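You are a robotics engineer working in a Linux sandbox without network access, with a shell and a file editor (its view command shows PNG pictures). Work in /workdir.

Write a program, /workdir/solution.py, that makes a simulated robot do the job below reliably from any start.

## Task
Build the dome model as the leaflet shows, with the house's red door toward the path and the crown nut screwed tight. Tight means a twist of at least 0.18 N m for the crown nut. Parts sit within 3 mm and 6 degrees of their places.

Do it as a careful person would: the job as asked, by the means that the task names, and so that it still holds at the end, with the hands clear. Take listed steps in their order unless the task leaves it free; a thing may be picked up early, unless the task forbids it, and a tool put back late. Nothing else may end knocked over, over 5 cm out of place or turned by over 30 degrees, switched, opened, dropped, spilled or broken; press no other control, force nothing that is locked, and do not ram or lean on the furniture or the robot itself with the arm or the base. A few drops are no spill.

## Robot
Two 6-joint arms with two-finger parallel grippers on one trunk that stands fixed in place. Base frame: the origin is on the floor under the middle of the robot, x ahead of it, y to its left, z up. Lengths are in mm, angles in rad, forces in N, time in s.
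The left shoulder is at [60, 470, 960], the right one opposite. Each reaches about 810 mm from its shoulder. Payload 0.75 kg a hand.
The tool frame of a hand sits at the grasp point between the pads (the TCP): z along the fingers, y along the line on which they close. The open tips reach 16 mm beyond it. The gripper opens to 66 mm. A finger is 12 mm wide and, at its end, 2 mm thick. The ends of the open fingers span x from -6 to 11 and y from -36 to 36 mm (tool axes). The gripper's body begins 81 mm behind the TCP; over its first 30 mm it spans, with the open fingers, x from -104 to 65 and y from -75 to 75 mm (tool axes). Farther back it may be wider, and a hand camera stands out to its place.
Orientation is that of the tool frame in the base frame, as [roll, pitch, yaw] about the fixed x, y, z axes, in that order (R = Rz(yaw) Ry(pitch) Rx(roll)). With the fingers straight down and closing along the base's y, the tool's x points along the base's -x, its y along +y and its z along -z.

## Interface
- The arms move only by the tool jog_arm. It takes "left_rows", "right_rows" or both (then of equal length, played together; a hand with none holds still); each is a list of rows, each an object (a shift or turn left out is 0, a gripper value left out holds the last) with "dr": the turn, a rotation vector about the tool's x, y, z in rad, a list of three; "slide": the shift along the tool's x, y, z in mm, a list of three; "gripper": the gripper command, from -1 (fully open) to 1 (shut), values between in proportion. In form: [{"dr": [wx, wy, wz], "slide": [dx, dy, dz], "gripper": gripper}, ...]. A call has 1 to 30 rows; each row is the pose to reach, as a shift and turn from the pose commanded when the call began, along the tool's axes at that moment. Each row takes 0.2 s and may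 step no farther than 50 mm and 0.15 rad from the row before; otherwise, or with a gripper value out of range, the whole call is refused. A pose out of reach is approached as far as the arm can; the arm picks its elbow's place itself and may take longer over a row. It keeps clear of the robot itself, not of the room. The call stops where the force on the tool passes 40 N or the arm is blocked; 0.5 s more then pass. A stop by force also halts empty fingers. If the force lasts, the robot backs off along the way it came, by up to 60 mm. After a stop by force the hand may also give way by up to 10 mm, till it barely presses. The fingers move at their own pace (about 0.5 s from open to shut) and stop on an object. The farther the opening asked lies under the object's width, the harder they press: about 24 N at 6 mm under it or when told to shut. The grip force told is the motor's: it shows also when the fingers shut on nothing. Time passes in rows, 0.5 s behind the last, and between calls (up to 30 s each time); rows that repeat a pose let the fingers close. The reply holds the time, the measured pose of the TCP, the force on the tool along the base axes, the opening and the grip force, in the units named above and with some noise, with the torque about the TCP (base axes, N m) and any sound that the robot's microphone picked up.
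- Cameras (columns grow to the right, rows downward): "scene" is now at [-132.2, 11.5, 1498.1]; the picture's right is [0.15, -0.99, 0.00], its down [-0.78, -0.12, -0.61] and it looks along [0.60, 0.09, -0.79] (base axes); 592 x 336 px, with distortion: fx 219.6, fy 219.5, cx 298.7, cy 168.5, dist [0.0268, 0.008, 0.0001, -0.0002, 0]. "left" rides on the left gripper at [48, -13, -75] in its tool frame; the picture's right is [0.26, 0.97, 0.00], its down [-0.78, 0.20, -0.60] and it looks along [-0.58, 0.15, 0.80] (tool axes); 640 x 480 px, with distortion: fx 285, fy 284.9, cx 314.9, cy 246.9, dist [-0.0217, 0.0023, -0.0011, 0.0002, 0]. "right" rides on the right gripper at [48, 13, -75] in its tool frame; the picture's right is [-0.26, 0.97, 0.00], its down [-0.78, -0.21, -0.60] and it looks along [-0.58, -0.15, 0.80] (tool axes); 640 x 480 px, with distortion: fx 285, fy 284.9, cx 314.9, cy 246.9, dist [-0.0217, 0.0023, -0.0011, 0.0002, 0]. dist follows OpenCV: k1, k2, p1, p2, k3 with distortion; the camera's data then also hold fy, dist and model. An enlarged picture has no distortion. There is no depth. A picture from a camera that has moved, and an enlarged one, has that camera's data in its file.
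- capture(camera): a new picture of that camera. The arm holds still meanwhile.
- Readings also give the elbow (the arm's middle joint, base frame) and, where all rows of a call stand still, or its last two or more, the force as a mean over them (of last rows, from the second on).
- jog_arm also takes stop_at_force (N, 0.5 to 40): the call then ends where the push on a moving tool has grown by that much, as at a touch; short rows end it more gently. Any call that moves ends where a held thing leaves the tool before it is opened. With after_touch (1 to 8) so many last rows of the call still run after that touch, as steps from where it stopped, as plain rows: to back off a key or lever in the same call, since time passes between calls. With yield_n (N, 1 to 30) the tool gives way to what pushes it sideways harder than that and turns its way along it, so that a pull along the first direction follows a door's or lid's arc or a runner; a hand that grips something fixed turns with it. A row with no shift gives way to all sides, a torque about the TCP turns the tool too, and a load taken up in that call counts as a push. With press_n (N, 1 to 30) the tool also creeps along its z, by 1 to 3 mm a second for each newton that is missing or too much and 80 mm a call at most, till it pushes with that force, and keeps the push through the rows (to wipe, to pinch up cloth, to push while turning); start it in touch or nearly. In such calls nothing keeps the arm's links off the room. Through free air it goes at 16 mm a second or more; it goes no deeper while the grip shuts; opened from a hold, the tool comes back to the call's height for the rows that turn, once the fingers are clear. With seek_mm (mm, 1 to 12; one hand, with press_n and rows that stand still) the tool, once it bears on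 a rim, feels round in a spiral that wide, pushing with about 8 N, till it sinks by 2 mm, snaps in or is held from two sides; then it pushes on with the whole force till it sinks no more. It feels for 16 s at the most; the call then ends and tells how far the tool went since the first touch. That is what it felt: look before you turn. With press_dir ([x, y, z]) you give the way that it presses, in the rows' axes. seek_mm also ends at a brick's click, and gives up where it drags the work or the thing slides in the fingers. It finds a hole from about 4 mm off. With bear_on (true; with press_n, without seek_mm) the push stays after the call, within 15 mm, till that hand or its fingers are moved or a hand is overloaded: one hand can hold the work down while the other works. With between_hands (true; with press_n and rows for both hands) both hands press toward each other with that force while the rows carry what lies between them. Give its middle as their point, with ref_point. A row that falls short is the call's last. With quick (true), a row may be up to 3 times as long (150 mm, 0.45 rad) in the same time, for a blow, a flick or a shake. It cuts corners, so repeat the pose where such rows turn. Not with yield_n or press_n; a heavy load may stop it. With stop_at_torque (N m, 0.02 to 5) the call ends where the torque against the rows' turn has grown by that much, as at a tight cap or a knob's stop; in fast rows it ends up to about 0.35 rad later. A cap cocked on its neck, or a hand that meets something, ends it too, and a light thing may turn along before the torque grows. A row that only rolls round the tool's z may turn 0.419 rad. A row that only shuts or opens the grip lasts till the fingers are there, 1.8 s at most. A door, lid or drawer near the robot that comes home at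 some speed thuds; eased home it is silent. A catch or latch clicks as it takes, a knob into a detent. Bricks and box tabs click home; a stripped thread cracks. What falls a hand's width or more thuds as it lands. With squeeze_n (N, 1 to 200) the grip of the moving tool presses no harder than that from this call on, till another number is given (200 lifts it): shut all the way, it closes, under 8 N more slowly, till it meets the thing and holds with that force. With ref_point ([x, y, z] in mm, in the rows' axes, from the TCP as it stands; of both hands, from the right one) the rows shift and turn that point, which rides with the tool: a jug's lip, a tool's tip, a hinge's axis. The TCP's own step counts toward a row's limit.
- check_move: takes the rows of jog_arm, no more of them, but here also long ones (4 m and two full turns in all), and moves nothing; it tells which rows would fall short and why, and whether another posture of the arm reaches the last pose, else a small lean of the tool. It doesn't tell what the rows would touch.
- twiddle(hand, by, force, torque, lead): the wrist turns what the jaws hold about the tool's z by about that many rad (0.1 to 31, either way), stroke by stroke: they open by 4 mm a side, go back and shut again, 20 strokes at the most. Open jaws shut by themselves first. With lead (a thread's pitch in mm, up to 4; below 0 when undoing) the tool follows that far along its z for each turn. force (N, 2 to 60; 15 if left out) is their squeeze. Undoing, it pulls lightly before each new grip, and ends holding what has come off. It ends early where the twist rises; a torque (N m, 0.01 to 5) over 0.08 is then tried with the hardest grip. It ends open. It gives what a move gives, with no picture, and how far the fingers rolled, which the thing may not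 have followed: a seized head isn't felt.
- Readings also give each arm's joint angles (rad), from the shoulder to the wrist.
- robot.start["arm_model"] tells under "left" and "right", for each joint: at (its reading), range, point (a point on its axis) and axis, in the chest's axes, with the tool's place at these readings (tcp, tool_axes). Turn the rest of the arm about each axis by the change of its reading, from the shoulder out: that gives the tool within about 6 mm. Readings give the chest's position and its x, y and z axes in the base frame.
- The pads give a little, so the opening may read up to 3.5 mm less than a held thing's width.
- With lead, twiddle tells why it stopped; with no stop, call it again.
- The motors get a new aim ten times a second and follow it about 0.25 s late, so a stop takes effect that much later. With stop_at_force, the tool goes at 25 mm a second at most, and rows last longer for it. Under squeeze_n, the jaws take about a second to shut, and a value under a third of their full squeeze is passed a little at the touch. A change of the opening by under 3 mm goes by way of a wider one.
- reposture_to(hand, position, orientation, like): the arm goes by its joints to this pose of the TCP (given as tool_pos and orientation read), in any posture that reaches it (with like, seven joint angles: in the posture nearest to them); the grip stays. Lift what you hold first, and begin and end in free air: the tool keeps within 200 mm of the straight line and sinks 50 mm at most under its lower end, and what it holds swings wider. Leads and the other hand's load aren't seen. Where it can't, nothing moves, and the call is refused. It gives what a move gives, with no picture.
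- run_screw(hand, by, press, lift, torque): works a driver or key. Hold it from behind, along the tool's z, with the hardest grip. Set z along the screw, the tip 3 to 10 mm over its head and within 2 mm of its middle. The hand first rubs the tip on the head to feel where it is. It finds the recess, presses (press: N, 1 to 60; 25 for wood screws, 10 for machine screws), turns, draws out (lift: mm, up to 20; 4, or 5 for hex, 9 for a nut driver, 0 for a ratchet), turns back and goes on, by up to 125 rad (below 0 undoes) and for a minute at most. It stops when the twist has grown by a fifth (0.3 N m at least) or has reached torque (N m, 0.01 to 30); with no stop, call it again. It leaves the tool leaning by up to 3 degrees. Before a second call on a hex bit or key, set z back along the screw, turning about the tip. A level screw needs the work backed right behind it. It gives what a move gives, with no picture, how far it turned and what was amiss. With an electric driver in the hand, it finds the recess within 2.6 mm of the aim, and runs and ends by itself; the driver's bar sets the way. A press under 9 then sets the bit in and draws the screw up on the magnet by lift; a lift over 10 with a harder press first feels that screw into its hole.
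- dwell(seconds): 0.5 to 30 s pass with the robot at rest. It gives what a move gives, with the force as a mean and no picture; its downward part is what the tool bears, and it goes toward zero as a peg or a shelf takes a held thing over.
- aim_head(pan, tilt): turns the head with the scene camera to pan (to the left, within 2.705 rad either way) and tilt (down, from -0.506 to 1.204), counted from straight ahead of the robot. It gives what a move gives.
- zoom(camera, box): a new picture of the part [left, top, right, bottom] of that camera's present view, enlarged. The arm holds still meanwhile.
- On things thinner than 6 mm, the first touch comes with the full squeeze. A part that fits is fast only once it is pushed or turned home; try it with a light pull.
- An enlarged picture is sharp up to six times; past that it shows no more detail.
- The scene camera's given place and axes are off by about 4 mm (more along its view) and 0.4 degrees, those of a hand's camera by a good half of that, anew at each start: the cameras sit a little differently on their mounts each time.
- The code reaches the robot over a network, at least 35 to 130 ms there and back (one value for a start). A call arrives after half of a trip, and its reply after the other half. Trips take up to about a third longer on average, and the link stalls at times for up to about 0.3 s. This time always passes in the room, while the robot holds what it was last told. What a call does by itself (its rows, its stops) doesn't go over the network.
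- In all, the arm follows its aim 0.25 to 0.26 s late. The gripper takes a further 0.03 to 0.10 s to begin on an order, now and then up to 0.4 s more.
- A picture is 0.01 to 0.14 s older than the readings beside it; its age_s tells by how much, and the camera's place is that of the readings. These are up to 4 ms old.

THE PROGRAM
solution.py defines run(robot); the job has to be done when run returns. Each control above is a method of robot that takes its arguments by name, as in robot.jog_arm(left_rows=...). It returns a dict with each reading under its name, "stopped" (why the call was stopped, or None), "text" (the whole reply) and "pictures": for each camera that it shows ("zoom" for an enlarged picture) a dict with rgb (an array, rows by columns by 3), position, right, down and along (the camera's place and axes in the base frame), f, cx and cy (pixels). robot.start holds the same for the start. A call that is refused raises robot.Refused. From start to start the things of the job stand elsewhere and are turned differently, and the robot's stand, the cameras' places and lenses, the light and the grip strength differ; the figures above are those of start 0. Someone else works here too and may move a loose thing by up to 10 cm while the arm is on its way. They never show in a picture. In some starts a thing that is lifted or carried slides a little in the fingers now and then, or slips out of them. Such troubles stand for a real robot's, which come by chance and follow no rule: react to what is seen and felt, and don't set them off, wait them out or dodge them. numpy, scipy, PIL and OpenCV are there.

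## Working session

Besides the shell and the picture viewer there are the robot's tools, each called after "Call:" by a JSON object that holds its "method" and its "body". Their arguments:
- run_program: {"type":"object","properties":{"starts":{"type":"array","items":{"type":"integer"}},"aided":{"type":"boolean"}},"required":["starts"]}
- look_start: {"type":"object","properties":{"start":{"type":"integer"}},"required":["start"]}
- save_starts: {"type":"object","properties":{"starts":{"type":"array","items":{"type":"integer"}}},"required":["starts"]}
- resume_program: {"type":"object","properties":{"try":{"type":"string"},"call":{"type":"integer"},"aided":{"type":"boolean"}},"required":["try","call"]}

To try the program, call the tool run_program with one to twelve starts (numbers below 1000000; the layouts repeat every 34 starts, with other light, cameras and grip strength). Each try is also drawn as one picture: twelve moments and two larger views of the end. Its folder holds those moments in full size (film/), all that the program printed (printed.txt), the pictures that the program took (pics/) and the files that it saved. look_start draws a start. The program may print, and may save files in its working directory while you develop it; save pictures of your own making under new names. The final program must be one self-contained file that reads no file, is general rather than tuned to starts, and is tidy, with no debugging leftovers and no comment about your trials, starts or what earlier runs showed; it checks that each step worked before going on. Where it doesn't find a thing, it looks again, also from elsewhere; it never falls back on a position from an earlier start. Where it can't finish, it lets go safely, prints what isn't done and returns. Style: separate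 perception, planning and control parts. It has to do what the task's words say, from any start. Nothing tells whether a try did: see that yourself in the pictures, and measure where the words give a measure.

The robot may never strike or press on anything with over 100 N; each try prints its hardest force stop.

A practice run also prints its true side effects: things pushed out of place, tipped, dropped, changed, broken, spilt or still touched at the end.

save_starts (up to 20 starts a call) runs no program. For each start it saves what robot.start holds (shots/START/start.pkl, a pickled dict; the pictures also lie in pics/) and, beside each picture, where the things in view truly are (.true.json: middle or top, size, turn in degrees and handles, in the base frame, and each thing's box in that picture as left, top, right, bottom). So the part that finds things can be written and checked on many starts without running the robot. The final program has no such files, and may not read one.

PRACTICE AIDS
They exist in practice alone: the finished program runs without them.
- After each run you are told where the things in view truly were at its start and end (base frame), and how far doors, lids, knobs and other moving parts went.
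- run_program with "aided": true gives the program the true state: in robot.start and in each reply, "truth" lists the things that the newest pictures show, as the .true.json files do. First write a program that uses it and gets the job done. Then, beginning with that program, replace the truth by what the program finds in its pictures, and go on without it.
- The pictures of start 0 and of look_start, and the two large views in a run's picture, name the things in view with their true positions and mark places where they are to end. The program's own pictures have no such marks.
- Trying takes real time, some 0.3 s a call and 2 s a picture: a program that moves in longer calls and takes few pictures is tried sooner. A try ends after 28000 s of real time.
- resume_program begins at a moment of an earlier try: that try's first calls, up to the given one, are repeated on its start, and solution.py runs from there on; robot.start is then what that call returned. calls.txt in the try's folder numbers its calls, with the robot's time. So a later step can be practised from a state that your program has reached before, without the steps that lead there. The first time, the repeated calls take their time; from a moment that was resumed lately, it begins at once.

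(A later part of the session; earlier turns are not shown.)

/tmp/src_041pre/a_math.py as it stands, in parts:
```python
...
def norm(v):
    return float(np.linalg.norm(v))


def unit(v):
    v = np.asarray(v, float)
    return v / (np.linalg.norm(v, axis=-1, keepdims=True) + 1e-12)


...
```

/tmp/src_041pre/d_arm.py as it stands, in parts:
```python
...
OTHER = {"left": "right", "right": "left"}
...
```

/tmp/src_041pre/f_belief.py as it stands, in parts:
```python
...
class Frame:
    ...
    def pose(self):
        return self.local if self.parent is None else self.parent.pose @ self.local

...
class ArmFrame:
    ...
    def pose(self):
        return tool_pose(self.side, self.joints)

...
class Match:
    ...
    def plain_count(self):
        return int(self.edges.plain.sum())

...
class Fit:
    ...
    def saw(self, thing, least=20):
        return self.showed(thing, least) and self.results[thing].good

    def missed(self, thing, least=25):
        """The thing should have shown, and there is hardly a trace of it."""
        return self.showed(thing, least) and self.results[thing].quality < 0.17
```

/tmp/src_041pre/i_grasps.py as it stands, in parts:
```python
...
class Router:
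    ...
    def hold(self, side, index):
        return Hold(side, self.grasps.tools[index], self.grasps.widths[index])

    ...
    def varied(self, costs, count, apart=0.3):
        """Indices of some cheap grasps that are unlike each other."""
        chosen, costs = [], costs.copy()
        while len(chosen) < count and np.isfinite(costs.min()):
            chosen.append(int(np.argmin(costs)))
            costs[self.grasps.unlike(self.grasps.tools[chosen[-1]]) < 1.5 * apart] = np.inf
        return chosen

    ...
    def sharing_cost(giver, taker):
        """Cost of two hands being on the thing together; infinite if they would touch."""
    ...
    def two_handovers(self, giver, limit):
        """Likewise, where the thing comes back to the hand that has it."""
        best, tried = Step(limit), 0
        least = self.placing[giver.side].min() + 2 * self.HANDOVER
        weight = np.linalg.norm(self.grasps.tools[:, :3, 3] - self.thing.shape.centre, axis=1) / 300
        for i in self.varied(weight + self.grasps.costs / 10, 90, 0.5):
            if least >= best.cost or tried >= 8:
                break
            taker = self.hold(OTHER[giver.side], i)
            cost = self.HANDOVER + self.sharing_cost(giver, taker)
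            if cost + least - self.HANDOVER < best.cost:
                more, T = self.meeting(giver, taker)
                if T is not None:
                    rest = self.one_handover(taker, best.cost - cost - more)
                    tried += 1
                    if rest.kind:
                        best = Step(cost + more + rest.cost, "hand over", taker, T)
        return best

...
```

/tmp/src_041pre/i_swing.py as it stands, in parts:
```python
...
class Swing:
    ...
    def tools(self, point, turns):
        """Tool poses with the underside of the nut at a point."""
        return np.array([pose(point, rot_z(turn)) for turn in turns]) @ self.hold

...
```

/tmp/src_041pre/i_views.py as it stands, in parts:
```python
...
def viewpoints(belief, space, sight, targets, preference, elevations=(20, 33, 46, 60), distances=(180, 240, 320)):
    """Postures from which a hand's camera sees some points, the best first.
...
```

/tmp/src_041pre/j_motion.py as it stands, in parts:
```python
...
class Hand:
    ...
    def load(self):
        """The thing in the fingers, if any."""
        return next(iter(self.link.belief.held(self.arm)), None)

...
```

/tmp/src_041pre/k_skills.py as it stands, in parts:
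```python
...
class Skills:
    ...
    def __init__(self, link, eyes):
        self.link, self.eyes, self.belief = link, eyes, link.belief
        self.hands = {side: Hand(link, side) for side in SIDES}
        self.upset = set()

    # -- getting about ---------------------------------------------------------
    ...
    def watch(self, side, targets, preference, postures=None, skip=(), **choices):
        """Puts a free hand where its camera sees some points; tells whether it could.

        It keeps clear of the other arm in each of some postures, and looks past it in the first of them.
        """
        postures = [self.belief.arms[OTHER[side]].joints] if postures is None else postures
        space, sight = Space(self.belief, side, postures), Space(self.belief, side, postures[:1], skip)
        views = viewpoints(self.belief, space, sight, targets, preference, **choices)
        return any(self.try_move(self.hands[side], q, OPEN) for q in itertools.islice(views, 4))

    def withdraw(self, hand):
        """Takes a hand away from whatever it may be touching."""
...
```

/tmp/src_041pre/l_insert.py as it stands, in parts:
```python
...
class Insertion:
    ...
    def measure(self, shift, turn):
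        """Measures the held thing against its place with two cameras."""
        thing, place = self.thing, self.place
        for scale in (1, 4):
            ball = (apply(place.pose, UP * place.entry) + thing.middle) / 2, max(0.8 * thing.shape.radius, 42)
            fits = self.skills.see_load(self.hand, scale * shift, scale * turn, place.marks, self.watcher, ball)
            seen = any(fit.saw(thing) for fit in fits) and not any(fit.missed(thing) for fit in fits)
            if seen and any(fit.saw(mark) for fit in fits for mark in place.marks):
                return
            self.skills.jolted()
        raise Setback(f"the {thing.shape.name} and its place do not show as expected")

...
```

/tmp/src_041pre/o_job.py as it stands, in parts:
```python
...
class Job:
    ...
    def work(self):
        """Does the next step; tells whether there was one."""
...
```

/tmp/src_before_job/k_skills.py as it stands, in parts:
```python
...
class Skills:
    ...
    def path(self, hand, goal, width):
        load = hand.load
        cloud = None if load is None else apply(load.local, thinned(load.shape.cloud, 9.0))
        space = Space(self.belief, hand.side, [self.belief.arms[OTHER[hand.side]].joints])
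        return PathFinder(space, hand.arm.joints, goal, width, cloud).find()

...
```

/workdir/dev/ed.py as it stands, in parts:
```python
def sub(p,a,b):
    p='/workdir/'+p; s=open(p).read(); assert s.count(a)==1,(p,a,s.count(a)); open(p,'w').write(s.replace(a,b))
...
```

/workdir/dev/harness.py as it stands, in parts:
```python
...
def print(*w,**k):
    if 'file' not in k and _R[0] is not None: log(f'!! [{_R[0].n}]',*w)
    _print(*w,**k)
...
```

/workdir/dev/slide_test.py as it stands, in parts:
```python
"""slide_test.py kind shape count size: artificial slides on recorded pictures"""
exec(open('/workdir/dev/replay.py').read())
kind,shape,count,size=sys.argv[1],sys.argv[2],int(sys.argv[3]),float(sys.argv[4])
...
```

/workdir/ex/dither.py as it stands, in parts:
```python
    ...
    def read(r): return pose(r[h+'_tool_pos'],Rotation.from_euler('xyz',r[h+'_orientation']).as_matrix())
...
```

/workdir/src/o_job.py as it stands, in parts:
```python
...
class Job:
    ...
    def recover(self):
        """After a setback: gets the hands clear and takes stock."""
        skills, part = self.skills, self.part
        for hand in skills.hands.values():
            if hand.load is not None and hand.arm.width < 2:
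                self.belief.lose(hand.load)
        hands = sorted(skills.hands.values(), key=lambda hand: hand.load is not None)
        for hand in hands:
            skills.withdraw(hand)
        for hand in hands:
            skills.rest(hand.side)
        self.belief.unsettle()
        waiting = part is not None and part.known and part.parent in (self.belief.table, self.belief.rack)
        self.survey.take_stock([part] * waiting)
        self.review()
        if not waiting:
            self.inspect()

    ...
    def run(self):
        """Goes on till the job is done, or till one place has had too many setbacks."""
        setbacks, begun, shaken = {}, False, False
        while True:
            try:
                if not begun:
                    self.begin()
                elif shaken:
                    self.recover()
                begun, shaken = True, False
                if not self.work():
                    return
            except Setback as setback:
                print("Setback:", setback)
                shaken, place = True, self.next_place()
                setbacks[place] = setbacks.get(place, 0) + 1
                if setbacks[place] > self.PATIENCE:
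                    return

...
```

```bash
cd /workdir; cat src/m_screw.py src/h_space.py
```

```text
# =============================================================================
# Control: screwing the nut tight
# =============================================================================

class Screwing:
    """Runs the nut down the stud stroke by stroke, and tightens it.

    The fingers squeeze so that they slip on the nut well above the twist asked for, but before the model turns along.
    """

    SQUEEZE, IDLE, TIGHT, GAP = 24, 0.06, 0.38, 41.0

    def __init__(self, skills, nut):
        self.skills, self.belief, self.nut, self.mast = skills, skills.belief, nut, nut.parent
        self.swing = best_swing(self.belief, nut, apply(self.mast.pose, THREAD_END * UP))
        self.hand, self.watcher, self.turn = skills.hands[self.swing.side], "scene", self.swing.first
        self.frame = {thing: thing.local for thing in self.belief.things if thing.shape in (MAST, RIB)}

    @property
    def point(self):
        """The underside of the nut, on the axis on which the mast belongs."""
        return np.append(apply(self.belief.base.pose, (TURF + THREAD_END) * UP)[:2], self.nut.pose[2, 3])

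    @property
    def thread_left(self):
        """The angle by which the nut is still short of its seat."""
        return (self.nut.local[2, 3] - THREAD_END) / PITCH * 2 * np.pi

    @property
    def held(self):
        return 20 < self.hand.arm.width < 39

    @property
    def miss(self):
        """How far the pads are from where they should be."""
        return apply(self.hand.arm.pose, PAD) - apply(self.tool(self.turn), PAD)

    @property
    def twist(self):
        """The twist on the nut, from the share of it that the last joint bears."""
        torque = self.skills.link.reply[self.hand.side + "_ft_torque"]
        return -(self.hand.arm.pose[:3, 2] @ torque) / np.cos(self.swing.lean)

    def tool(self, turn, lift=0.0):
        return self.swing.tools(self.point + lift * UP, [turn])[0]

    def arc(self, end, lift=0.0):
        turns = np.linspace(self.turn, end, int(abs(end - self.turn) / (3 * DEG)) + 2)
        return solve_joints(self.hand.side, self.swing.tools(self.point + lift * UP, turns))

    def advance(self, depth):
        """Takes the nut to be so much farther down, as far as the thread allows."""
        height = self.nut.local[2, 3]
        self.nut.local = shifted(self.nut.local, UP * (np.clip(height - depth, THREAD_END, THREAD_START) - height))

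    def measure(self, names):
        """Looks how far down the nut is."""
        belief = self.belief
        self.skills.jolted()
        belief.loosen(self.nut, spread((0.1, 0.1, 0.5), 0.1))
        for thing, local in self.frame.items():
            sigmas = spread((0.2, 0.2, 0.5), (0.7, 0.7, 3)) if thing is self.mast else spread(0.4, 0.8)
            belief.put(thing, belief.base, local, sigmas)
        dome = [thing for thing in belief.things if thing.shape in (BASE, MAST, RIB, HOOP, NUT)]
        fits = [self.skills.eyes.look(name, dome, self.nut.middle, 110) for name in names]
        self.advance(0)
        return any(fit.saw(self.nut, 10) for fit in fits)

    def get_ready(self):
        skills, swing, hand = self.skills, self.swing, self.hand
        if swing.angle < 20 * DEG:
            raise Setback("no hand can turn the nut")
        tools = np.array([self.tool(turn) for turn in np.linspace(swing.last, swing.first, 5)])
        skills.make_room(hand.side, tools)
        skills.move(hand, solve_joints(hand.side, self.tool(swing.last, 35)), self.GAP)
        self.turn, side = swing.last, OTHER[hand.side]
        if skills.watch(side, apply(self.nut.pose, [2 * UP, 8 * UP]), lambda ways: 2 * ways[:, 2],
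                        solve_joints(hand.side, tools), [self.nut, self.mast], elevations=(20, 33)):
            self.watcher = side
        else:
            skills.rest(side)
        for name in (self.watcher, hand.side):
            skills.eyes.look(name, self.belief.things)
        hand.glide(self.tool(self.turn, 18))
        if not self.measure([hand.side, self.watcher]):
            raise Setback("the nut does not show on the stud")

    def swing_back(self, turn):
        """Opens the fingers, takes them back over the nut and lowers them round it."""
        hand = self.hand
        descent = solve_joints(hand.side, np.array([self.tool(turn, lift) for lift in (18, 12, 7, 3, 0)]))
        hand.play([*eased([hand.arm.joints, *self.arc(turn, 18)]), *descent], wait=True, gripper=finger_command(self.GAP))
        self.turn = turn
        for attempt in range(7):
            miss, ease = self.miss, 1 + 0.1 * attempt
            if -1.3 < miss[2] / ease < 2.4 and norm(miss[:2]) / ease < 2.5:
                return
            if miss[2] > 0 and attempt % 3 < 2:
                hand.carry_on([shifted(hand.arm.pose, -share * miss) for share in (0, 0.4, 0.8)])
            else:
                hand.run_up(self.tool(turn, 18), self.tool(turn, 1))
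        raise Setback("the fingers do not get round the nut")

    def step_back(self, lift):
        """Lets go of the nut and looks at it with both cameras; tells whether it showed."""
        self.hand.set_fingers(self.GAP)
        self.hand.glide(self.tool(self.turn, lift), learn=False)
        return self.measure([self.watcher, self.hand.side])

    def grip(self, turn):
        for _ in range(3):
            self.swing_back(turn)
            self.hand.set_fingers(0, squeeze=self.SQUEEZE)
            if self.held:
                return
            self.step_back(18)
        raise Setback("the fingers slide off the nut")

    def stroke(self, angle):
        """Turns the nut, bearing down lightly."""
        hand, rows = self.hand, eased(self.arc(self.turn - angle), 30)
        rows = np.concatenate([rows, rows[-1:], rows[-1:]])
        torques = np.array([levers(hand.side, q, self.point) @ (-2.5 * UP) for q in rows])
        self.turn -= angle
        hand.play(rows, learn=False, torques=torques)
        if not self.held:
            raise Setback("the fingers came off the nut")
        self.advance(angle * PITCH / (2 * np.pi))

    def feel(self):
        """Turns on in small steps; tells whether the nut held against the fingers before the stroke ran out.

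        It does where the twist is high, or where it has risen and the knurl's corners force the fingers apart.
        """
        widths, twists = [], []
        while self.turn - self.swing.last > 5 * DEG and norm(self.miss[:2]) < 4.5:
            self.stroke(min(8 * DEG, self.turn - self.swing.last))
            widths.append(self.hand.arm.width)
            twists.append(self.twist)
            risen = max(twists) - min(*twists, self.IDLE) > 0.15
            if twists[-1] > self.TIGHT or (risen and 0.9 < widths[-1] - min(widths) < 4):
                return True
        return False

    def run(self):
        """Ends when the nut has held against two grips and is seen on its seat."""
        self.get_ready()
        swing, felt = self.swing, 0
        for _ in range(int((self.thread_left + 4 * np.pi) / swing.angle) + 6):
            free = 0 if felt else min(self.thread_left - 0.6 * np.pi, swing.angle)
            self.grip(swing.first if free > 0 else min(swing.first, swing.last + 120 * DEG))
            if free > 10 * DEG:
                self.stroke(free)
            felt += self.feel()
            if felt == 2:
                break
            self.measure([self.watcher])
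        if not (self.step_back(35) and self.thread_left < 1.4 * np.pi and felt == 2):
            raise Setback("the nut does not come tight on its seat")
# =============================================================================
# Planning: free space and paths
# =============================================================================

class Solids:
    """Convex solids, each given by its corners."""

    def __init__(self, corner_sets):
        hulls = [np.unique(ConvexHull(corners).equations.round(5), axis=0) for corners in corner_sets]
        self.planes, self.firsts = np.concatenate(hulls), np.cumsum([0] + [len(h) for h in hulls[:-1]])
        self.corners = np.concatenate(corner_sets)
        self.middle, self.half = (self.corners.max(0) + self.corners.min(0)) / 2, np.ptp(self.corners, axis=0) / 2

    def gap(self, points, most):
        """Distance to the nearest of the points, up to most; below zero if one is inside."""
        near = np.abs(points - self.middle) < self.half + most
        points = points[near[:, 0] & near[:, 1] & near[:, 2]]
        if not len(points):
            return most
        heights = self.planes[:, :3] @ points.T + self.planes[:, 3:]
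        return min(most, np.maximum.reduceat(heights, self.firsts).min())


def box_corners(low, high):
    return np.array(list(itertools.product(*zip(low, high))), float)


FINGER_SOLIDS = Solids([FINGERS[1].points[:24], FINGERS[1].points[20:]])
BODY_SOLIDS = {side: Solids([box_corners(*box) for box in HAND_BOXES + (camera_box(side),)]) for side in SIDES}
FINGER_CLOUD = surface_points(FINGERS[1], 7.0)
BODY_CLOUD = {side: surface_points(boxes_mesh(HAND_BOXES + (camera_box(side),)), 14.0) for side in SIDES}
LINK_CLOUD = surface_points(LINK_MESH, 22.0)
BODY_MARGIN, LINK_RADIUS = 4.0, 50.0
DECK_FRONT, DECK_TOP = 177.0, 835.0
DECK_EDGE = np.array([(DECK_FRONT, y, DECK_TOP) for y in range(-600, 600, 4)])


def hand_gap(side, points, width, most):
    """Clearance of a hand to points in its tool's frame."""
    folded = points.copy()
    folded[:, 1] = np.abs(folded[:, 1]) - width / 2
    return min(FINGER_SOLIDS.gap(folded, most), BODY_SOLIDS[side].gap(points, most + BODY_MARGIN) - BODY_MARGIN)


def both_fingers(points, width):
    points = points + (0, width / 2, 0)
    return np.concatenate([points, points * (1, -1, 1)])


def hand_cloud(side, width):
    return np.concatenate([both_fingers(FINGER_CLOUD, width), BODY_CLOUD[side]])


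def arm_cloud(side, q, width):
    clouds = [apply(T, LINK_CLOUD) for T in link_poses(side, q)]
    return np.concatenate(clouds + [apply(tool_pose(side, q), hand_cloud(side, width))])


def segment_gaps(points, a, b):
    """Distances of points to a straight line between a and b."""
    share = np.clip((points - a) @ (b - a) / ((b - a) @ (b - a)), 0, 1)
    return np.linalg.norm(points - a - share[:, None] * (b - a), axis=1)


class Space:
    """All that one arm has to keep clear of. The other arm counts at each of the postures given for it."""

    MOST = 60.0

    def __init__(self, belief, side, postures=(), skip=()):
        self.side, other = side, belief.arms[OTHER[side]]
        self.middle, self.table = belief.table.pose[:2, 3], belief.table.pose[2, 3]
        things = [thing for thing in belief.things if thing not in skip and thing.parent not in belief.arms.values()]
        clouds = [apply(thing.pose, thing.shape.cloud) for thing in things]
        for q in postures:
            clouds.append(arm_cloud(other.side, q, other.width))
            T = tool_pose(other.side, q)
            clouds += [apply(T @ thing.local, thing.shape.cloud) for thing in belief.held(other) if thing not in skip]
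        points = np.concatenate(clouds + [DECK_EDGE, belief.cameras["scene"].pose[None, :3, 3]])
        self.points = points[points[:, 2] > self.table + 1]
        self.sparse = thinned(self.points, 20.0)
        self.tree = cKDTree(self.points)

    def heights(self, points):
        """Clearances above what has no shape here: the table, the robot's deck, its shoulders and the things
        behind the model."""
        x, y, z = points.T
        floors = [np.full(len(x), self.table),
                  np.minimum(DECK_TOP, z - x + DECK_FRONT),
                  np.minimum(1010, 1010 + 4 * (100 - np.hypot(x - 60, np.abs(y) - 470))),
                  np.minimum(self.table + 280, self.table + 4 * (x - self.middle[0] - 215))]
        return (z - floors).min(1)

    def hand_gaps(self, T, width, most):
        corners = [apply(T, both_fingers(FINGER_SOLIDS.corners, width)),
                   apply(T, BODY_SOLIDS[self.side].corners) - BODY_MARGIN * UP]
        local = (self.points - T[:3, 3]) @ T[:3, :3]
        return np.append(self.heights(np.concatenate(corners)), hand_gap(self.side, local, width, most))

    def load_gaps(self, points, most):
        return np.append(self.heights(points), min(most, self.tree.query(points, distance_upper_bound=most + 4)[0].min() - 4))

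    def arm_gaps(self, q, width, load, most):
        """Clearances of each part of an arm to each kind of obstacle; load is a cloud of points in its tool's frame.

        The wrist also keeps ahead of the first joint's axis, over which the arm cannot be steered.
        """
        _, points, T = arm_frames(self.side, q)
        shoulder, elbow, wrist = points[1:4]
        links = np.append(self.heights(points[2:4]), segment_gaps(self.sparse, elbow, wrist).min())
        gaps = [links - LINK_RADIUS, [(wrist - shoulder) @ heading(q[0]) - 70], self.hand_gaps(T, width, most)]
        if load is not None:
            load = apply(T, load)
            own = min(segment_gaps(load, elbow, wrist).min(), segment_gaps(load, shoulder, elbow).min())
            gaps += [self.load_gaps(load, most), [own - LINK_RADIUS]]
        return np.concatenate(gaps)

    def hand_gap(self, T, width, most=MOST):
        return self.hand_gaps(T, width, most).min()

    def load_gap(self, points, most=MOST):
        return self.load_gaps(points, most).min()

    def arm_gap(self, q, width, most=MOST):
        return self.arm_gaps(q, width, None, most).min()


class PathFinder:
    """Finds a path in joint space. Near its ends it may come as close to an obstacle as the ends are."""

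    SCALE = np.array([550.0, 550.0, 450.0, 170.0, 220.0, 130.0])

    def __init__(self, space, start, goal, width, load=None):
        self.space, self.ends, self.width, self.load = space, np.array([start, goal]), width, load
        gaps = np.array([space.arm_gaps(q, width, load, Space.MOST) for q in self.ends])
        self.end_gaps = np.minimum(gaps, np.maximum(gaps.min(1, keepdims=True), 12))
        self.pace = 1.0 if load is None else min(1.0, 130 / np.linalg.norm(load, axis=1).max())
        self.random, self.margin = np.random.default_rng(1), 0.0

    def distance(self, a, b):
        return np.linalg.norm((a - b) * self.SCALE, axis=-1)

    def slack(self, q):
        needed = np.minimum((self.end_gaps - 3 + 0.12 * self.distance(q, self.ends)[:, None]).min(0), self.margin)
        return (self.space.arm_gaps(q, self.width, self.load, needed.max() + 30) - needed).min()

    def free_share(self, a, b):
        """How much of the straight way from a to b is free."""
        length, gone, free = self.distance(a, b) + 1e-6, 0.0, 0.0
        while True:
            slack = self.slack(a + (b - a) * gone / length)
            if slack < 0:
                return free / length
            if gone >= length:
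                return 1.0
            free, gone = gone, min(length, gone + self.pace * (8 + 0.7 * slack))

    def is_free(self, path):
        return all(self.free_share(a, b) == 1 for a, b in zip(path, path[1:]))

    def raised(self, q, height):
        """The same posture with the upper arm swung up by about so much."""
        reach = norm(tool_pose(self.space.side, q)[:2, 3] - SHOULDER[self.space.side][:2])
        return np.clip(q - np.eye(6)[1] * height / max(reach, 250), JOINT_LOW, JOINT_HIGH)

    def over_the_top(self):
        start, goal = self.ends
        for up, down in sorted(itertools.product((0, 60, 130, 220), repeat=2), key=sum):
            path = [start, self.raised(start, up), self.raised(goal, down), goal]
            if self.is_free(path):
                return path
        return None

    def by_trees(self, tries):
        """Grows a tree from each end till they meet."""
        trees = [([end], [-1]) for end in self.ends]
        low = np.maximum(np.minimum(*self.ends) - (0.5, 0.8, 0.6, 1, 0.8, 1), JOINT_LOW)
        high = np.minimum(np.maximum(*self.ends) + (0.5, 0.1, 0.6, 1, 0.8, 1), JOINT_HIGH)
        for turn in range(tries):
            aim = self.random.uniform(low, high)
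            for nodes, parents in (trees[turn % 2], trees[1 - turn % 2]):
                nearest = int(np.argmin(self.distance(np.array(nodes), aim)))
                share = self.free_share(nodes[nearest], aim)
                if share == 0:
                    break
                aim = nodes[nearest] + (aim - nodes[nearest]) * share
                nodes.append(aim)
                parents.append(nearest)
            else:
                if share == 1:
                    return self.branch(*trees[0])[::-1] + self.branch(*trees[1])[1:]
        return None

    @staticmethod
    def branch(nodes, parents):
        chain = [len(nodes) - 1]
        while chain[-1]:
            chain.append(parents[chain[-1]])
        return [nodes[i] for i in chain]

    def shortened(self, path):
        for _ in range(40 if len(path) > 2 else 0):
            i, j = np.sort(self.random.choice(len(path) - 1, 2, replace=False))
            a, b = (path[k] + (path[k + 1] - path[k]) * self.random.random() for k in (i, j))
            if self.free_share(a, b) == 1:
                path = path[:i + 1] + [a, b] + path[j + 1:]
        return path

    def find(self):
        for self.margin in (45.0, 28.0):
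            path = self.over_the_top()
            if path:
                return path
        for self.margin in (35.0, 20.0):
            path = self.by_trees(250)
            if path:
                return self.shortened(path)
        return None
```

```bash
cd /workdir; python3 - <<'E'
import sys; sys.path.insert(0,'/workdir/dev')
from ed import *
sub('src/i_grasps.py','''        weight = np.linalg.norm(self.grasps.tools[:, :3, 3] - self.thing.shape.centre, axis=1) / 300
        for i in self.varied(weight + self.grasps.costs / 10, 90, 0.5):
            if least >= best.cost or tried >= 8:
                break
            taker = self.hold(OTHER[giver.side], i)
            cost = self.HANDOVER + self.sharing_cost(giver, taker)
''','''        weight = np.linalg.norm(self.grasps.tools[:, :3, 3] - self.thing.shape.centre, axis=1) / 300
        shunning = self.shunning[OTHER[giver.side]]
        for i in self.varied(weight + self.grasps.costs / 10 + shunning, 90, 0.5):
            if least >= best.cost or tried >= 8:
                break
            taker = self.hold(OTHER[giver.side], i)
            cost = self.HANDOVER + shunning[i] + self.sharing_cost(giver, taker)
''')
sub('src/l_insert.py','''            seen = any(fit.saw(thing) for fit in fits) and not any(fit.missed(thing) for fit in fits)
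            if seen and any(''','''            if agreed(fits, thing) and any(''')
s=open('/workdir/src/f_belief.py').read()
s+='''

def agreed(fits, thing):
    """Some fit saw a thing, and none with about as good a view of it missed it."""
    most = max((fit.results[thing].plain_count() for fit in fits if fit.saw(thing)), default=0)
    return most > 0 and not any(fit.missed(thing, max(25, most / 2)) for fit in fits)
'''
open('/workdir/src/f_belief.py','w').write(s)
sub('src/k_skills.py','''        self.upset = set()
''','''        self.upset, self.poor_views = set(), []
''')
sub('src/k_skills.py','''        It keeps clear of the other arm in each of some postures, and looks past it in the first of them.
        """
''','''        It keeps clear of the other arm in each of some postures, and looks past it in the first of them.
        It shuns the sides from which a camera looked on at a setback.
        """
        def cost(ways):
            poor = [np.exp((ways @ unit(eye - targets.mean(0)) - 1) / 0.08) for eye in self.poor_views]
            return preference(ways) + 0.7 * sum(poor)

''')
sub('src/k_skills.py','viewpoints(self.belief, space, sight, targets, preference, **choices)','viewpoints(self.belief, space, sight, targets, cost, **choices)')
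sub('src/o_job.py','''        for hand in hands:
            skills.withdraw(hand)
''','''        for hand in hands:
            skills.poor_views.append(self.belief.cameras[hand.side].pose[:3, 3])
            skills.withdraw(hand)
''')
sub('src/o_job.py','''                if not self.work():
                    return
''','''                if not self.work():
                    return
                self.skills.poor_views.clear()
''')
E
cat src/c_shapes.py src/d_arm.py; cat dev/plan_test.py; ls runs/040_start27 runs/040_start27/film | head -40
```

```text
# The model's measures. Heights of the base count from the table, those of a part from its underside.
TURF, BASE_RADIUS, PLATE = 18.0, 145.0, 9.0
FRAME_AT, TREE_AT = (-62.0, 0.0), ((33.0, 56.0), (33.0, -56.0))
RIB_RADIUS, RIB_INNER, RIB_OUTER, RIB_CENTRE = 118.0, 111.0, 125.0, 15.4
RIB_TURNS = np.arange(30, 360, 60) * DEG
STUD_TOP, THREAD_START, THREAD_END, PITCH = 151.0, 144.15, 138.2, 1.0
RACK_PITCH = 37.0
RACK_PLATES = (((-24.8, -117), (112.2, 150.7)), ((-138.7, -107.5), (-89.9, 111.1)))


def base_mesh():
    """The round base; its path points along -x."""
    mesh = Mesh().lathe([(BASE_RADIUS, 0), (BASE_RADIUS, TURF), (140, TURF)], "wood", 72, top="turf")
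    mesh.socket(hex_hole(16.8), 4, TURF, 42, "orange")
    for turn in RIB_TURNS:
        mesh.socket(square_hole(14.8, 6.8), 4, TURF, 32, "orange", pose(RIB_RADIUS * heading(turn), rot_z(turn)))
    for at in TREE_AT:
        mesh.socket(round_hole(4.4), 3.6, TURF, 30.5, "bark", pose((*at, 0)))
    mesh.socket(square_hole(34.8, 46.8), 3, TURF, 23.5, "steel", pose((*FRAME_AT, 0)))
    z = TURF + 0.3
    return mesh.patch([[-82.5, 7.6, z], [-139, 14, z], [-139, -14, z], [-82.5, -7.6, z]], "sand").done()


def rack_mesh():
    """The rack, with the holder strip before it. The ribs stand along its y axis, their tops toward +x."""
    mesh = Mesh()
    for low, high in RACK_PLATES:
        mesh.box((*low, 0), (*high, PLATE), "plate")
    mesh.box((91.3, -107.2, 119.5), (103.3, 107.2, 129.6), "wood")
    for y in (-102.5, 102.5):
        mesh.box((91.3, y - 4.3, PLATE), (103.3, y + 4.3, 119.5), "wood")
    for k in range(6):
        mesh.socket(square_hole(15.5, 7.5), 4, PLATE, 20.5, "steel", pose((0, (k - 2.5) * RACK_PITCH, 0)))
    for y in (82.1, 22.1):
        mesh.socket(round_hole(4.8), 4, PLATE, 20.5, "steel", pose((-114.3, y, 0)))
    return mesh.socket(hex_hole(18), 4, PLATE, 25, "steel", pose((-114.3, -55.2, 0))).done()


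def house_mesh():
    """The house; its door is on the side that faces -y."""
    outline = square_hole(38.8, 26.8)
    rings = [outline(3.6, 0), outline(3.6, 32), outline(1.5, 32), outline(0, 30.5), outline(0, 25)]
    mesh = Mesh().loft(rings, "yellow", True, True)
    for x0, x1, z0, z1, material in ((-5.5, 5.5, 7, 25.5, "red"), (10.3, 18.4, 16.2, 24.3, "glass"),
                                     (-18.4, -10.3, 16.2, 24.3, "glass")):
        mesh.patch([[x0, -17.3, z0], [x1, -17.3, z0], [x1, -17.3, z1], [x0, -17.3, z1]], material)
    return mesh.done()


def roof_mesh():
    def gable(x):
        return [[x, -20, 6.5], [x, 20, 6.5], [x, 20, 11], [x, 1, 26], [x, -1, 26], [x, -20, 11]]
    mesh = Mesh().loft([gable(-25), gable(25)], "tile", True, True)
    return mesh.loft([rectangle(38, 26, 0), rectangle(38, 26, 6.5)], "tile", True).done()


def tree_mesh():
    profile = [(4, 0), (4, 25.6), (5.6, 25.6), (13.1, 32.6), (13.1, 46.8), (9.2, 55.7), (3.3, 61)]
    return Mesh().lathe(profile, ["bark"] + ["leaf"] * 5, 20, bottom=True, top=True).done()


def mast_mesh():
    """The mast; the wedges between the slots of its hub stand over the corners of its foot."""
    def wedge(gap, z):
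        half = 30 * DEG - np.arcsin(gap / 27)
        return np.array([[2 * gap, 0, z]] + [27 * heading(a) + z * UP for a in np.linspace(-half, half, 4)])
    mesh = Mesh().loft([hexagon(16, 0), hexagon(16, 28.5)], "orange", True, True)
    mesh.lathe([(7, 28.5), (7, 118)], "wood", 20)
    mesh.lathe([(27, 118), (27, 122.5)], "orange", 36, bottom=True, top=True)
    mesh.lathe([(9.5, 122.5), (9.5, 136.4)], "orange", 20, top=True)
    mesh.lathe([(3, 136.4), (3, 149.5), (2, 151)], "steel", 12, top=True)
    for k in range(6):
        T = pose(R=rot_z(k * 60 * DEG))
        mesh.loft([apply(T, wedge(*at)) for at in ((3.4, 122.5), (3.4, 132.3), (5.05, 136.4))], "orange", top=True)
    return mesh.done()


def rib_point(radius, angle):
    """A point in the plane of a rib, whose origin is under its foot and whose x points away from the mast."""
    return np.array([radius * np.cos(angle) - RIB_RADIUS, 0.0, RIB_CENTRE + radius * np.sin(angle)])


def rib_mesh():
    knob, ledge = 24.3 * DEG, 34.2 * DEG
    cuts = [(np.array([-x, 0, z]), np.array([x, 0, z])) for x, z in ((5.5, 0), (7, 1.5))]
    cuts += [(rib_point(RIB_INNER, a), rib_point(RIB_OUTER, a)) for a in np.linspace(0, knob, 6)]
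    cuts.append((rib_point(RIB_INNER, (knob + ledge) / 2), np.array([-3.0, 0, rib_point(RIB_OUTER, ledge)[2]])))
    cuts += [(rib_point(RIB_INNER, a), np.minimum(rib_point(RIB_OUTER, b), 138))
             for a, b in np.linspace((ledge, ledge), np.arccos([10.8 / RIB_INNER, 10.8 / RIB_OUTER]), 11)]
    half = np.array([0, 3.0, 0])
    return Mesh().loft([[o - half, o + half, i + half, i - half] for i, o in cuts], "wood", True, True).done()


def hoop_mesh():
    return Mesh().lathe([(104.7, 0), (112, 0), (112, 12), (104.7, 12), (104.7, 0)], "pink", 72).done()


def nut_mesh():
    profile = [(3.3, 0), (19, 0), (19, 4), (12.9, 4), (12.9, 16), (3.3, 16), (3.3, 0)]
    return Mesh().lathe(profile, ["brass"] * 5 + ["hole"], 30).done()


class Shape:
    """A kind of thing. It looks the same after 1 / symmetry of a turn about z (0: after any turn)."""

    def __init__(self, name, mesh, material, symmetry):
        self.name, self.mesh, self.material, self.symmetry = name, mesh, material, symmetry
        self.cloud = surface_points(mesh, 4.0)
        self.centre = (mesh.points.min(0) + mesh.points.max(0)) / 2
        self.radius = float(np.linalg.norm(mesh.points - self.centre, axis=1).max())


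BASE = Shape("base", base_mesh(), "turf", 1)
RACK = Shape("rack", rack_mesh(), "wood", 1)
HOUSE = Shape("house", house_mesh(), "yellow", 1)
ROOF = Shape("roof", roof_mesh(), "tile", 2)
TREE = Shape("tree", tree_mesh(), "leaf", 0)
MAST = Shape("mast", mast_mesh(), "orange", 6)
RIB = Shape("rib", rib_mesh(), "wood", 1)
HOOP = Shape("hoop", hoop_mesh(), "pink", 0)
NUT = Shape("nut", nut_mesh(), "brass", 0)
KIT = [BASE, RACK, HOOP, TREE, TREE, MAST, HOUSE, ROOF, NUT] + 6 * [RIB]


def finger_mesh(sign):
    """One finger in the tool's frame, with its inner tip at y = 0."""
    cuts = ((-78, -15, 22, 8, 26), (-60, -15, 22, 8, 26), (-59, -27, 27, 8, 25.7), (-50, -26.4, 29, 7.2, 25.7),
            (-39, -22.3, 22, 6, 25.7), (-33.8, -20.3, 18.4, 5.5, 23.4), (15.6, -1.85, 8.75, 0.23, 1.08))
    rings = [np.array([[x1, y0, z], [x1, y1, z], [x0, y1, z], [x0, y0, z]], float) for z, x0, x1, y0, y1 in cuts]
    rings = [ring[::sign] * (1, sign, 1) for ring in rings]
    return Mesh().loft(rings, ["robot"] * 5 + ["finger"], True, True).done()


FINGERS = {sign: finger_mesh(sign) for sign in (1, -1)}
PAD = np.array([3.0, 0.0, 9.0])

# Boxes round the rest of a hand, in the tool's frame: rails, bracket, rear camera, wrist.
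HAND_BOXES = (((-24, -75, -112), (22, 75, -77)), ((-66, -22, -135), (28, 22, -88)),
              ((-107, -25, -140), (-60, 25, -88)), ((-30, -32, -215), (30, 32, -108)))


def camera_box(side):
    y = -13 if side == "left" else 13
    return (20, y - 13, -92), (63, y + 13, -61)


def boxes_mesh(boxes):
    mesh = Mesh()
    for low, high in boxes:
        mesh.box(low, high, "robot")
    return mesh.done()


HAND_MESH = boxes_mesh(HAND_BOXES)
CAMERA_MESH = {side: boxes_mesh([camera_box(side)]) for side in ("left", "right")}
LINK_MESH = boxes_mesh([((-28, -34, -20), (28, 34, 320))])
# =============================================================================
# Geometry: the arm
# =============================================================================

SIDES = ("left", "right")
OTHER = {"left": "right", "right": "left"}
SHOULDER = {"left": np.array([60.0, 470.0, 960.0]), "right": np.array([60.0, -470.0, 960.0])}
CAMERA_AT = {"left": (47.7, -12.6, -75.05), "right": (47.7, 12.6, -75.05)}
UPPER_ARM, FOREARM, HAND = np.array([59.55, 0.0, 300.0]), 300.0, 199.7

# The joints are kept in this box: inside their ranges, clear of a straight elbow or wrist.
JOINT_LOW = np.array([-2.0, -1.6, 0.5, -2.9, 0.17, -2.95])
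JOINT_HIGH = np.array([2.0, 1.17, 2.8, 2.9, 2.1, 2.95])


def arm_frames(side, q):
    """The axes of the joints, a point on each, and the pose of the tool."""
    shoulder = SHOULDER[side]
    turned = rot_z(q[0])
    upper = turned @ rot_y(q[1])
    fore = upper @ rot_y(q[2])
    rolled = fore @ rot_z(q[3])
    hand = rolled @ rot_y(q[4]) @ rot_z(q[5])
    elbow = shoulder + upper @ UPPER_ARM
    wrist = elbow + fore[:, 2] * FOREARM
    axes = np.array([UP, turned[:, 1], turned[:, 1], fore[:, 2], rolled[:, 1], hand[:, 2]])
    return axes, np.array([shoulder, shoulder, elbow, wrist, wrist, wrist]), pose(wrist + hand[:, 2] * HAND, hand)


def tool_pose(side, q):
    return arm_frames(side, q)[2]


def link_poses(side, q):
    """Poses of the upper arm and the forearm, with z along them."""
    axes, points, _ = arm_frames(side, q)
    return [pose(a, np.c_[np.cross(axes[1], unit(b - a)), axes[1], unit(b - a)])
            for a, b in ((points[1], points[2]), (points[2], points[3]))]


def solve_joints(side, T):
    """Joint angles for one tool pose or a stack of them; the elbow is straight where it is too far."""
    R = T[..., :3, :3]
    x, y, z = np.moveaxis(T[..., :3, 3] - R[..., 2] * HAND - SHOULDER[side], -1, 0)
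    length, slant = norm(UPPER_ARM), np.arctan2(UPPER_ARM[0], UPPER_ARM[2])
    bend = np.arccos(np.clip((x * x + y * y + z * z - length ** 2 - FOREARM ** 2) / (2 * length * FOREARM), -1, 1))
    turn = np.arctan2(y, x)
    rise = np.arctan2(np.hypot(x, y), z) - np.arctan2(FOREARM * np.sin(bend), length + FOREARM * np.cos(bend))
    c, s, cp, sp = np.cos(turn), np.sin(turn), np.cos(rise + bend), np.sin(rise + bend)
    fore = np.stack([c * cp, s * cp, -sp, -s, c, 0 * c, c * sp, s * sp, cp], -1).reshape(R.shape)
    M = fore @ R
    return np.stack([turn, rise - slant, bend + slant, np.arctan2(M[..., 1, 2], M[..., 0, 2]),
                     np.arccos(np.clip(M[..., 2, 2], -1, 1)), np.arctan2(M[..., 2, 1], -M[..., 2, 0])], -1)


def joint_room(q):
    """How far the joints are from the nearest side of their box; below zero if outside."""
    return np.minimum(q - JOINT_LOW, JOINT_HIGH - q).min(-1)


def arm_jacobian(side, q):
    """Twist of the tool, in its own frame, for each joint."""
    axes, points, T = arm_frames(side, q)
    return np.c_[np.cross(axes, T[:3, 3] - points) @ T[:3, :3], axes @ T[:3, :3]].T


def levers(side, q, point):
    """Torque at each joint, in N m, for each newton with which the hand pushes at a point."""
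    axes, pivots, _ = arm_frames(side, q)
    return np.cross(axes, point - pivots) / 1000


def arm_load(side, q):
    """Torque of the arm's weight about each joint, in N m."""
    axes, points, T = arm_frames(side, q)
    masses = ((0.8, 0.35 * points[1] + 0.65 * points[2], 2), (0.7, (points[2] + points[3]) / 2, 3),
              (0.75, apply(T, (-15, 0, -105)), 6))
    load = np.zeros(6)
    for mass, centre, joints in masses:
        lever = centre - points[:joints]
        load[:joints] += 9.81e-3 * mass * (axes[:joints, 1] * lever[:, 0] - axes[:joints, 0] * lever[:, 1])
    return load
"""plan_test.py layout[:x:y] ...: plans the whole job offline from the true poses"""
from lib2 import *
NAMES={'model tree':TREE,'dome mast':MAST,'model house':HOUSE,'house roof':ROOF,'pink hoop':HOOP,'crown nut':NUT}
def world(n,at=None):
    st=pickle.load(open(f'/workdir/shots/{n}/start.pkl','rb')); L={k:Picture(v) for k,v in st['pictures'].items()}; B=Belief(st,L); B.mount_scene(L['scene'])
    tr=json.load(open(f'/workdir/shots/{n}/pics/000_scene.true.json'))['things']; b=np.array([t for t in tr if 'turf' in t['name']][0]['centre'][:2]); z=np.zeros(6)
    B.put(B.table,None,pose((*(b if at is None else at),740)),z); B.put(B.base,B.table,np.eye(4),z); B.put(B.rack,B.table,pose((25,307.5,0)),z)
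    for t in tr:
        if t['name'] in NAMES:
            th=[x for x in B.all_of(NAMES[t['name']]) if not x.found][0]
            B.put(th,B.table,pose((*(t['centre'][:2]-b),max(t['foot_top_z'][0]-740,0)),rot_z((t['yaw']+30*(th.shape is MAST))*DEG)),z)
    return B
_R=Router.__init__; LAST=[0]
def _init(s,*a,**k): _R(s,*a,**k); LAST[0]=s.ease
Router.__init__=_init
def plan(B,only=None):
    done=[]; out=[]; z=np.zeros(6)
    for place in leaflet(B):
        th=min([t for t in B.all_of(place.shape) if t not in done],key=lambda t:t.pose[1,3]); h=None; txt=''
        for k in range(7 if only is None or place.shape in only else 0):
            st=next_step(B,th,place.aim,h,[]); txt+={None:'NOWAY'+str(th.middle.round()),'pick':'p','hand over':'h','set down':'d','set in':'i'}[st.kind]+(f'({LAST[0]})' if LAST[0] else '')
            if st.kind in(None,'set in'): break
            if st.hold: h=st.hold; B.put(th,B.arms[h.side],inv(h.tool),z)
            else: h=None; B.put(th,B.table,inv(B.table.pose)@st.at,z)
        B.put(th,place.parent,place.local,z); done.append(th); out.append(txt)
    sw=best_swing(B,th,apply(th.parent.pose,THREAD_END*UP))
    return ' '.join(out)+' swing %.0f'%(sw.angle/DEG)
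if __name__=='__main__':
    for a in sys.argv[1:]:
        n,*at=map(int,a.split(':')); t0=time.time(); B=world(n,at or None); print(a,B.base.pose[:2,3],plan(B),'%.0fs'%(time.time()-t0),flush=True)
runs/040_start27:
calls.pkl
calls.txt
ck_123.pkl
ck_127.pkl
ck_133.pkl
ck_136.pkl
ck_139.pkl
ck_142.pkl
ck_145.pkl
ck_148.pkl
ck_151.pkl
ck_154.pkl
ck_157.pkl
ck_160.pkl
ck_163.pkl
ck_166.pkl
ck_169.pkl
ck_63.pkl
ck_91.pkl
film
film.png
log.txt
looks.pkl
pics
printed.txt
solution.py

runs/040_start27/film:
00_0s.png
01_12s.png
02_28s.png
03_42s.png
04_65s.png
05_77s.png
06_95s.png
07_108s.png
08_132s.png
09_151s.png
10_185s.png
```

```bash
cd /workdir; grep -n "look" runs/040_start27/log.txt | sed -n '1,60p' | cut -c1-150 | grep -i tree | head -8; python3 - <<'E'
import json
tr=json.load(open('/workdir/shots/27/pics/000_scene.true.json'))['things']
for t in tr: print(t['name'],t['centre'],t.get('yaw'))
E
python3 - <<'E'
import cv2,glob
f=sorted(glob.glob('/workdir/runs/040_start27/film/*'));print(f)
cv2.imwrite('/tmp/a.png',cv2.resize(cv2.imread(f[-1]),None,fx=1.3,fy=1.3))
E
cat src/h_places.py | head -70
```

```text
35:   [53] look right: base:0.72/303 rack:0.69/196 hoop:0.76/60 rib:0.74/36 rib:0.77/30 tree:0.73/21 mast:0.77/21 house:0.79/18 rib:0.17/7 rib:0.27/4 
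39:   [59] look scene: base:0.74/303 rack:0.73/251 mast:0.80/72 rib:0.85/38 rib:0.81/36 rib:0.75/34 rib:0.84/16 tree:0.82/14 rib:0.87/12 rib:0.80/12
45:   [65] look right: base:0.70/249 hoop:0.83/121 rack:0.63/89 house:0.83/65 mast:0.64/64 rib:0.70/34 rib:0.61/22 tree:0.53/14
70:   [92] look scene: base:0.69/289 rack:0.71/246 mast:0.77/66 house:0.41/44 rib:0.86/34 rib:0.84/29 tree:0.85/20 rib:0.79/14
82:   [109] look left: base:0.73/294 rack:0.73/184 rib:0.80/57 rib:0.84/55 house:0.59/52 mast:0.83/39 roof:0.69/30 tree:0.65/27 hoop:0.79/26 rib:0.76/
101:   [127] look scene: tree:0.86/14
107:   [133] look scene: tree:0.79/18
111:   [136] look scene: tree:0.80/18
plywood rib [595.0, 350.0, 818.0] -180.0
plywood rib [595.0, 313.0, 818.0] -180.0
plywood rib [595.0, 276.0, 818.0] -180.0
plywood rib [595.0, 239.0, 818.0] -180.0
plywood rib [595.0, 202.0, 818.0] -180.0
plywood rib [595.0, 165.0, 818.0] -180.0
model tree [468.0, 411.0, 770.0] -62.0
model tree [724.0, 276.0, 770.0] 68.0
dome mast [343.0, 157.0, 816.0] 147.0
model house [397.0, -291.0, 756.0] -87.0
house roof [426.0, -415.0, 753.0] -86.0
pink hoop [584.0, -374.0, 746.0] -5.0
crown nut [367.0, -489.0, 748.0] 175.0
round turf base [520.0, -50.0, 761.0] -90.0
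['/workdir/runs/040_start27/film/00_0s.png', '/workdir/runs/040_start27/film/01_12s.png', '/workdir/runs/040_start27/film/02_28s.png', '/workdir/runs/040_start27/film/03_42s.png', '/workdir/runs/040_start27/film/04_65s.png', '/workdir/runs/040_start27/film/05_77s.png', '/workdir/runs/040_start27/film/06_95s.png', '/workdir/runs/040_start27/film/07_108s.png', '/workdir/runs/040_start27/film/08_132s.png', '/workdir/runs/040_start27/film/09_151s.png', '/workdir/runs/040_start27/film/10_185s.png', '/workdir/runs/040_start27/film/11_196s.png']
# =============================================================================
# Planning: the places of the leaflet
# =============================================================================

EDGE_RADIUS = {HOUSE: 17, ROOF: 14, MAST: 6}
COVERS = {HOUSE: (ROOF,), ROOF: (RIB,), TREE: (RIB,), MAST: (RIB,), RIB: (HOOP, NUT), HOOP: (NUT,)}


class Place:
    """Where a part goes: its pose in another thing, and how far above this it meets the rim."""

    def __init__(self, name, shape, parent, local, entry):
        self.name, self.shape, self.parent, self.local, self.entry = name, shape, parent, local, entry

    @property
    def pose(self):
        return self.parent.pose @ self.local

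    @property
    def aim(self):
        """The pose in which the part is brought in."""
        return self.pose

    @property
    def marks(self):
        """The things that tell where the place is."""
        return [self.parent, *self.parent.carriers]

    def seat(self, thing):
        """The nearest of the poses in which a thing sits here, in the parent's frame."""
        turn = yaw_of(inv(self.pose) @ thing.pose)
        return self.local @ pose(R=rot_z(turn - wrap(turn, 2 * np.pi / (thing.shape.symmetry or 3600))))

    def offset(self, thing):
        return inv(self.parent.pose @ self.seat(thing)) @ thing.pose

    def misfit(self, thing):
        """How far a thing is from this place, as a share of the 3 mm and 6 degrees that are allowed."""
        T, centre = self.offset(thing), thing.shape.centre
        return max(norm(apply(T, centre) - centre) / 3, norm(rotvec(T)) / (6 * DEG))

    def stray(self, offset):
        """How far to the side the part's leading edge is, at an offset from its aim."""
        return norm(offset[:2, 3]) + EDGE_RADIUS.get(self.shape, 0) * abs(yaw_of(offset))


class RibPlace(Place):
    """A rib's foot goes into a socket of the base, its top into a slot of the mast."""

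    MOUTH = rib_point(RIB_INNER, np.arccos(24 / RIB_INNER))

    def __init__(self, name, base, mast, turn):
        super().__init__(name, RIB, base, pose(RIB_RADIUS * heading(turn) + TURF * UP, rot_z(turn)), 14.0)
        self.mast = mast

    @property
    def aim(self):
        """Turned toward the slot as it stands, and leaning back so that the foot goes in first."""
        slots = [24 * heading(turn) + 133 * UP for turn in RIB_TURNS]
        slots = apply(inv(self.pose) @ self.mast.pose, slots)
        x, y, _ = slots[np.argmax(slots[:, 0])]
        return self.pose @ pose(R=rot_z(np.clip(y / x, -2.5 * DEG, 2.5 * DEG)) @ rot_y(1.5 * DEG))

    @property
    def marks(self):
        return [self.parent, self.mast]

    def stray(self, offset):
        return max(norm(offset[:2, 3]), 0.8 * abs(apply(offset, self.MOUTH)[1]))
```

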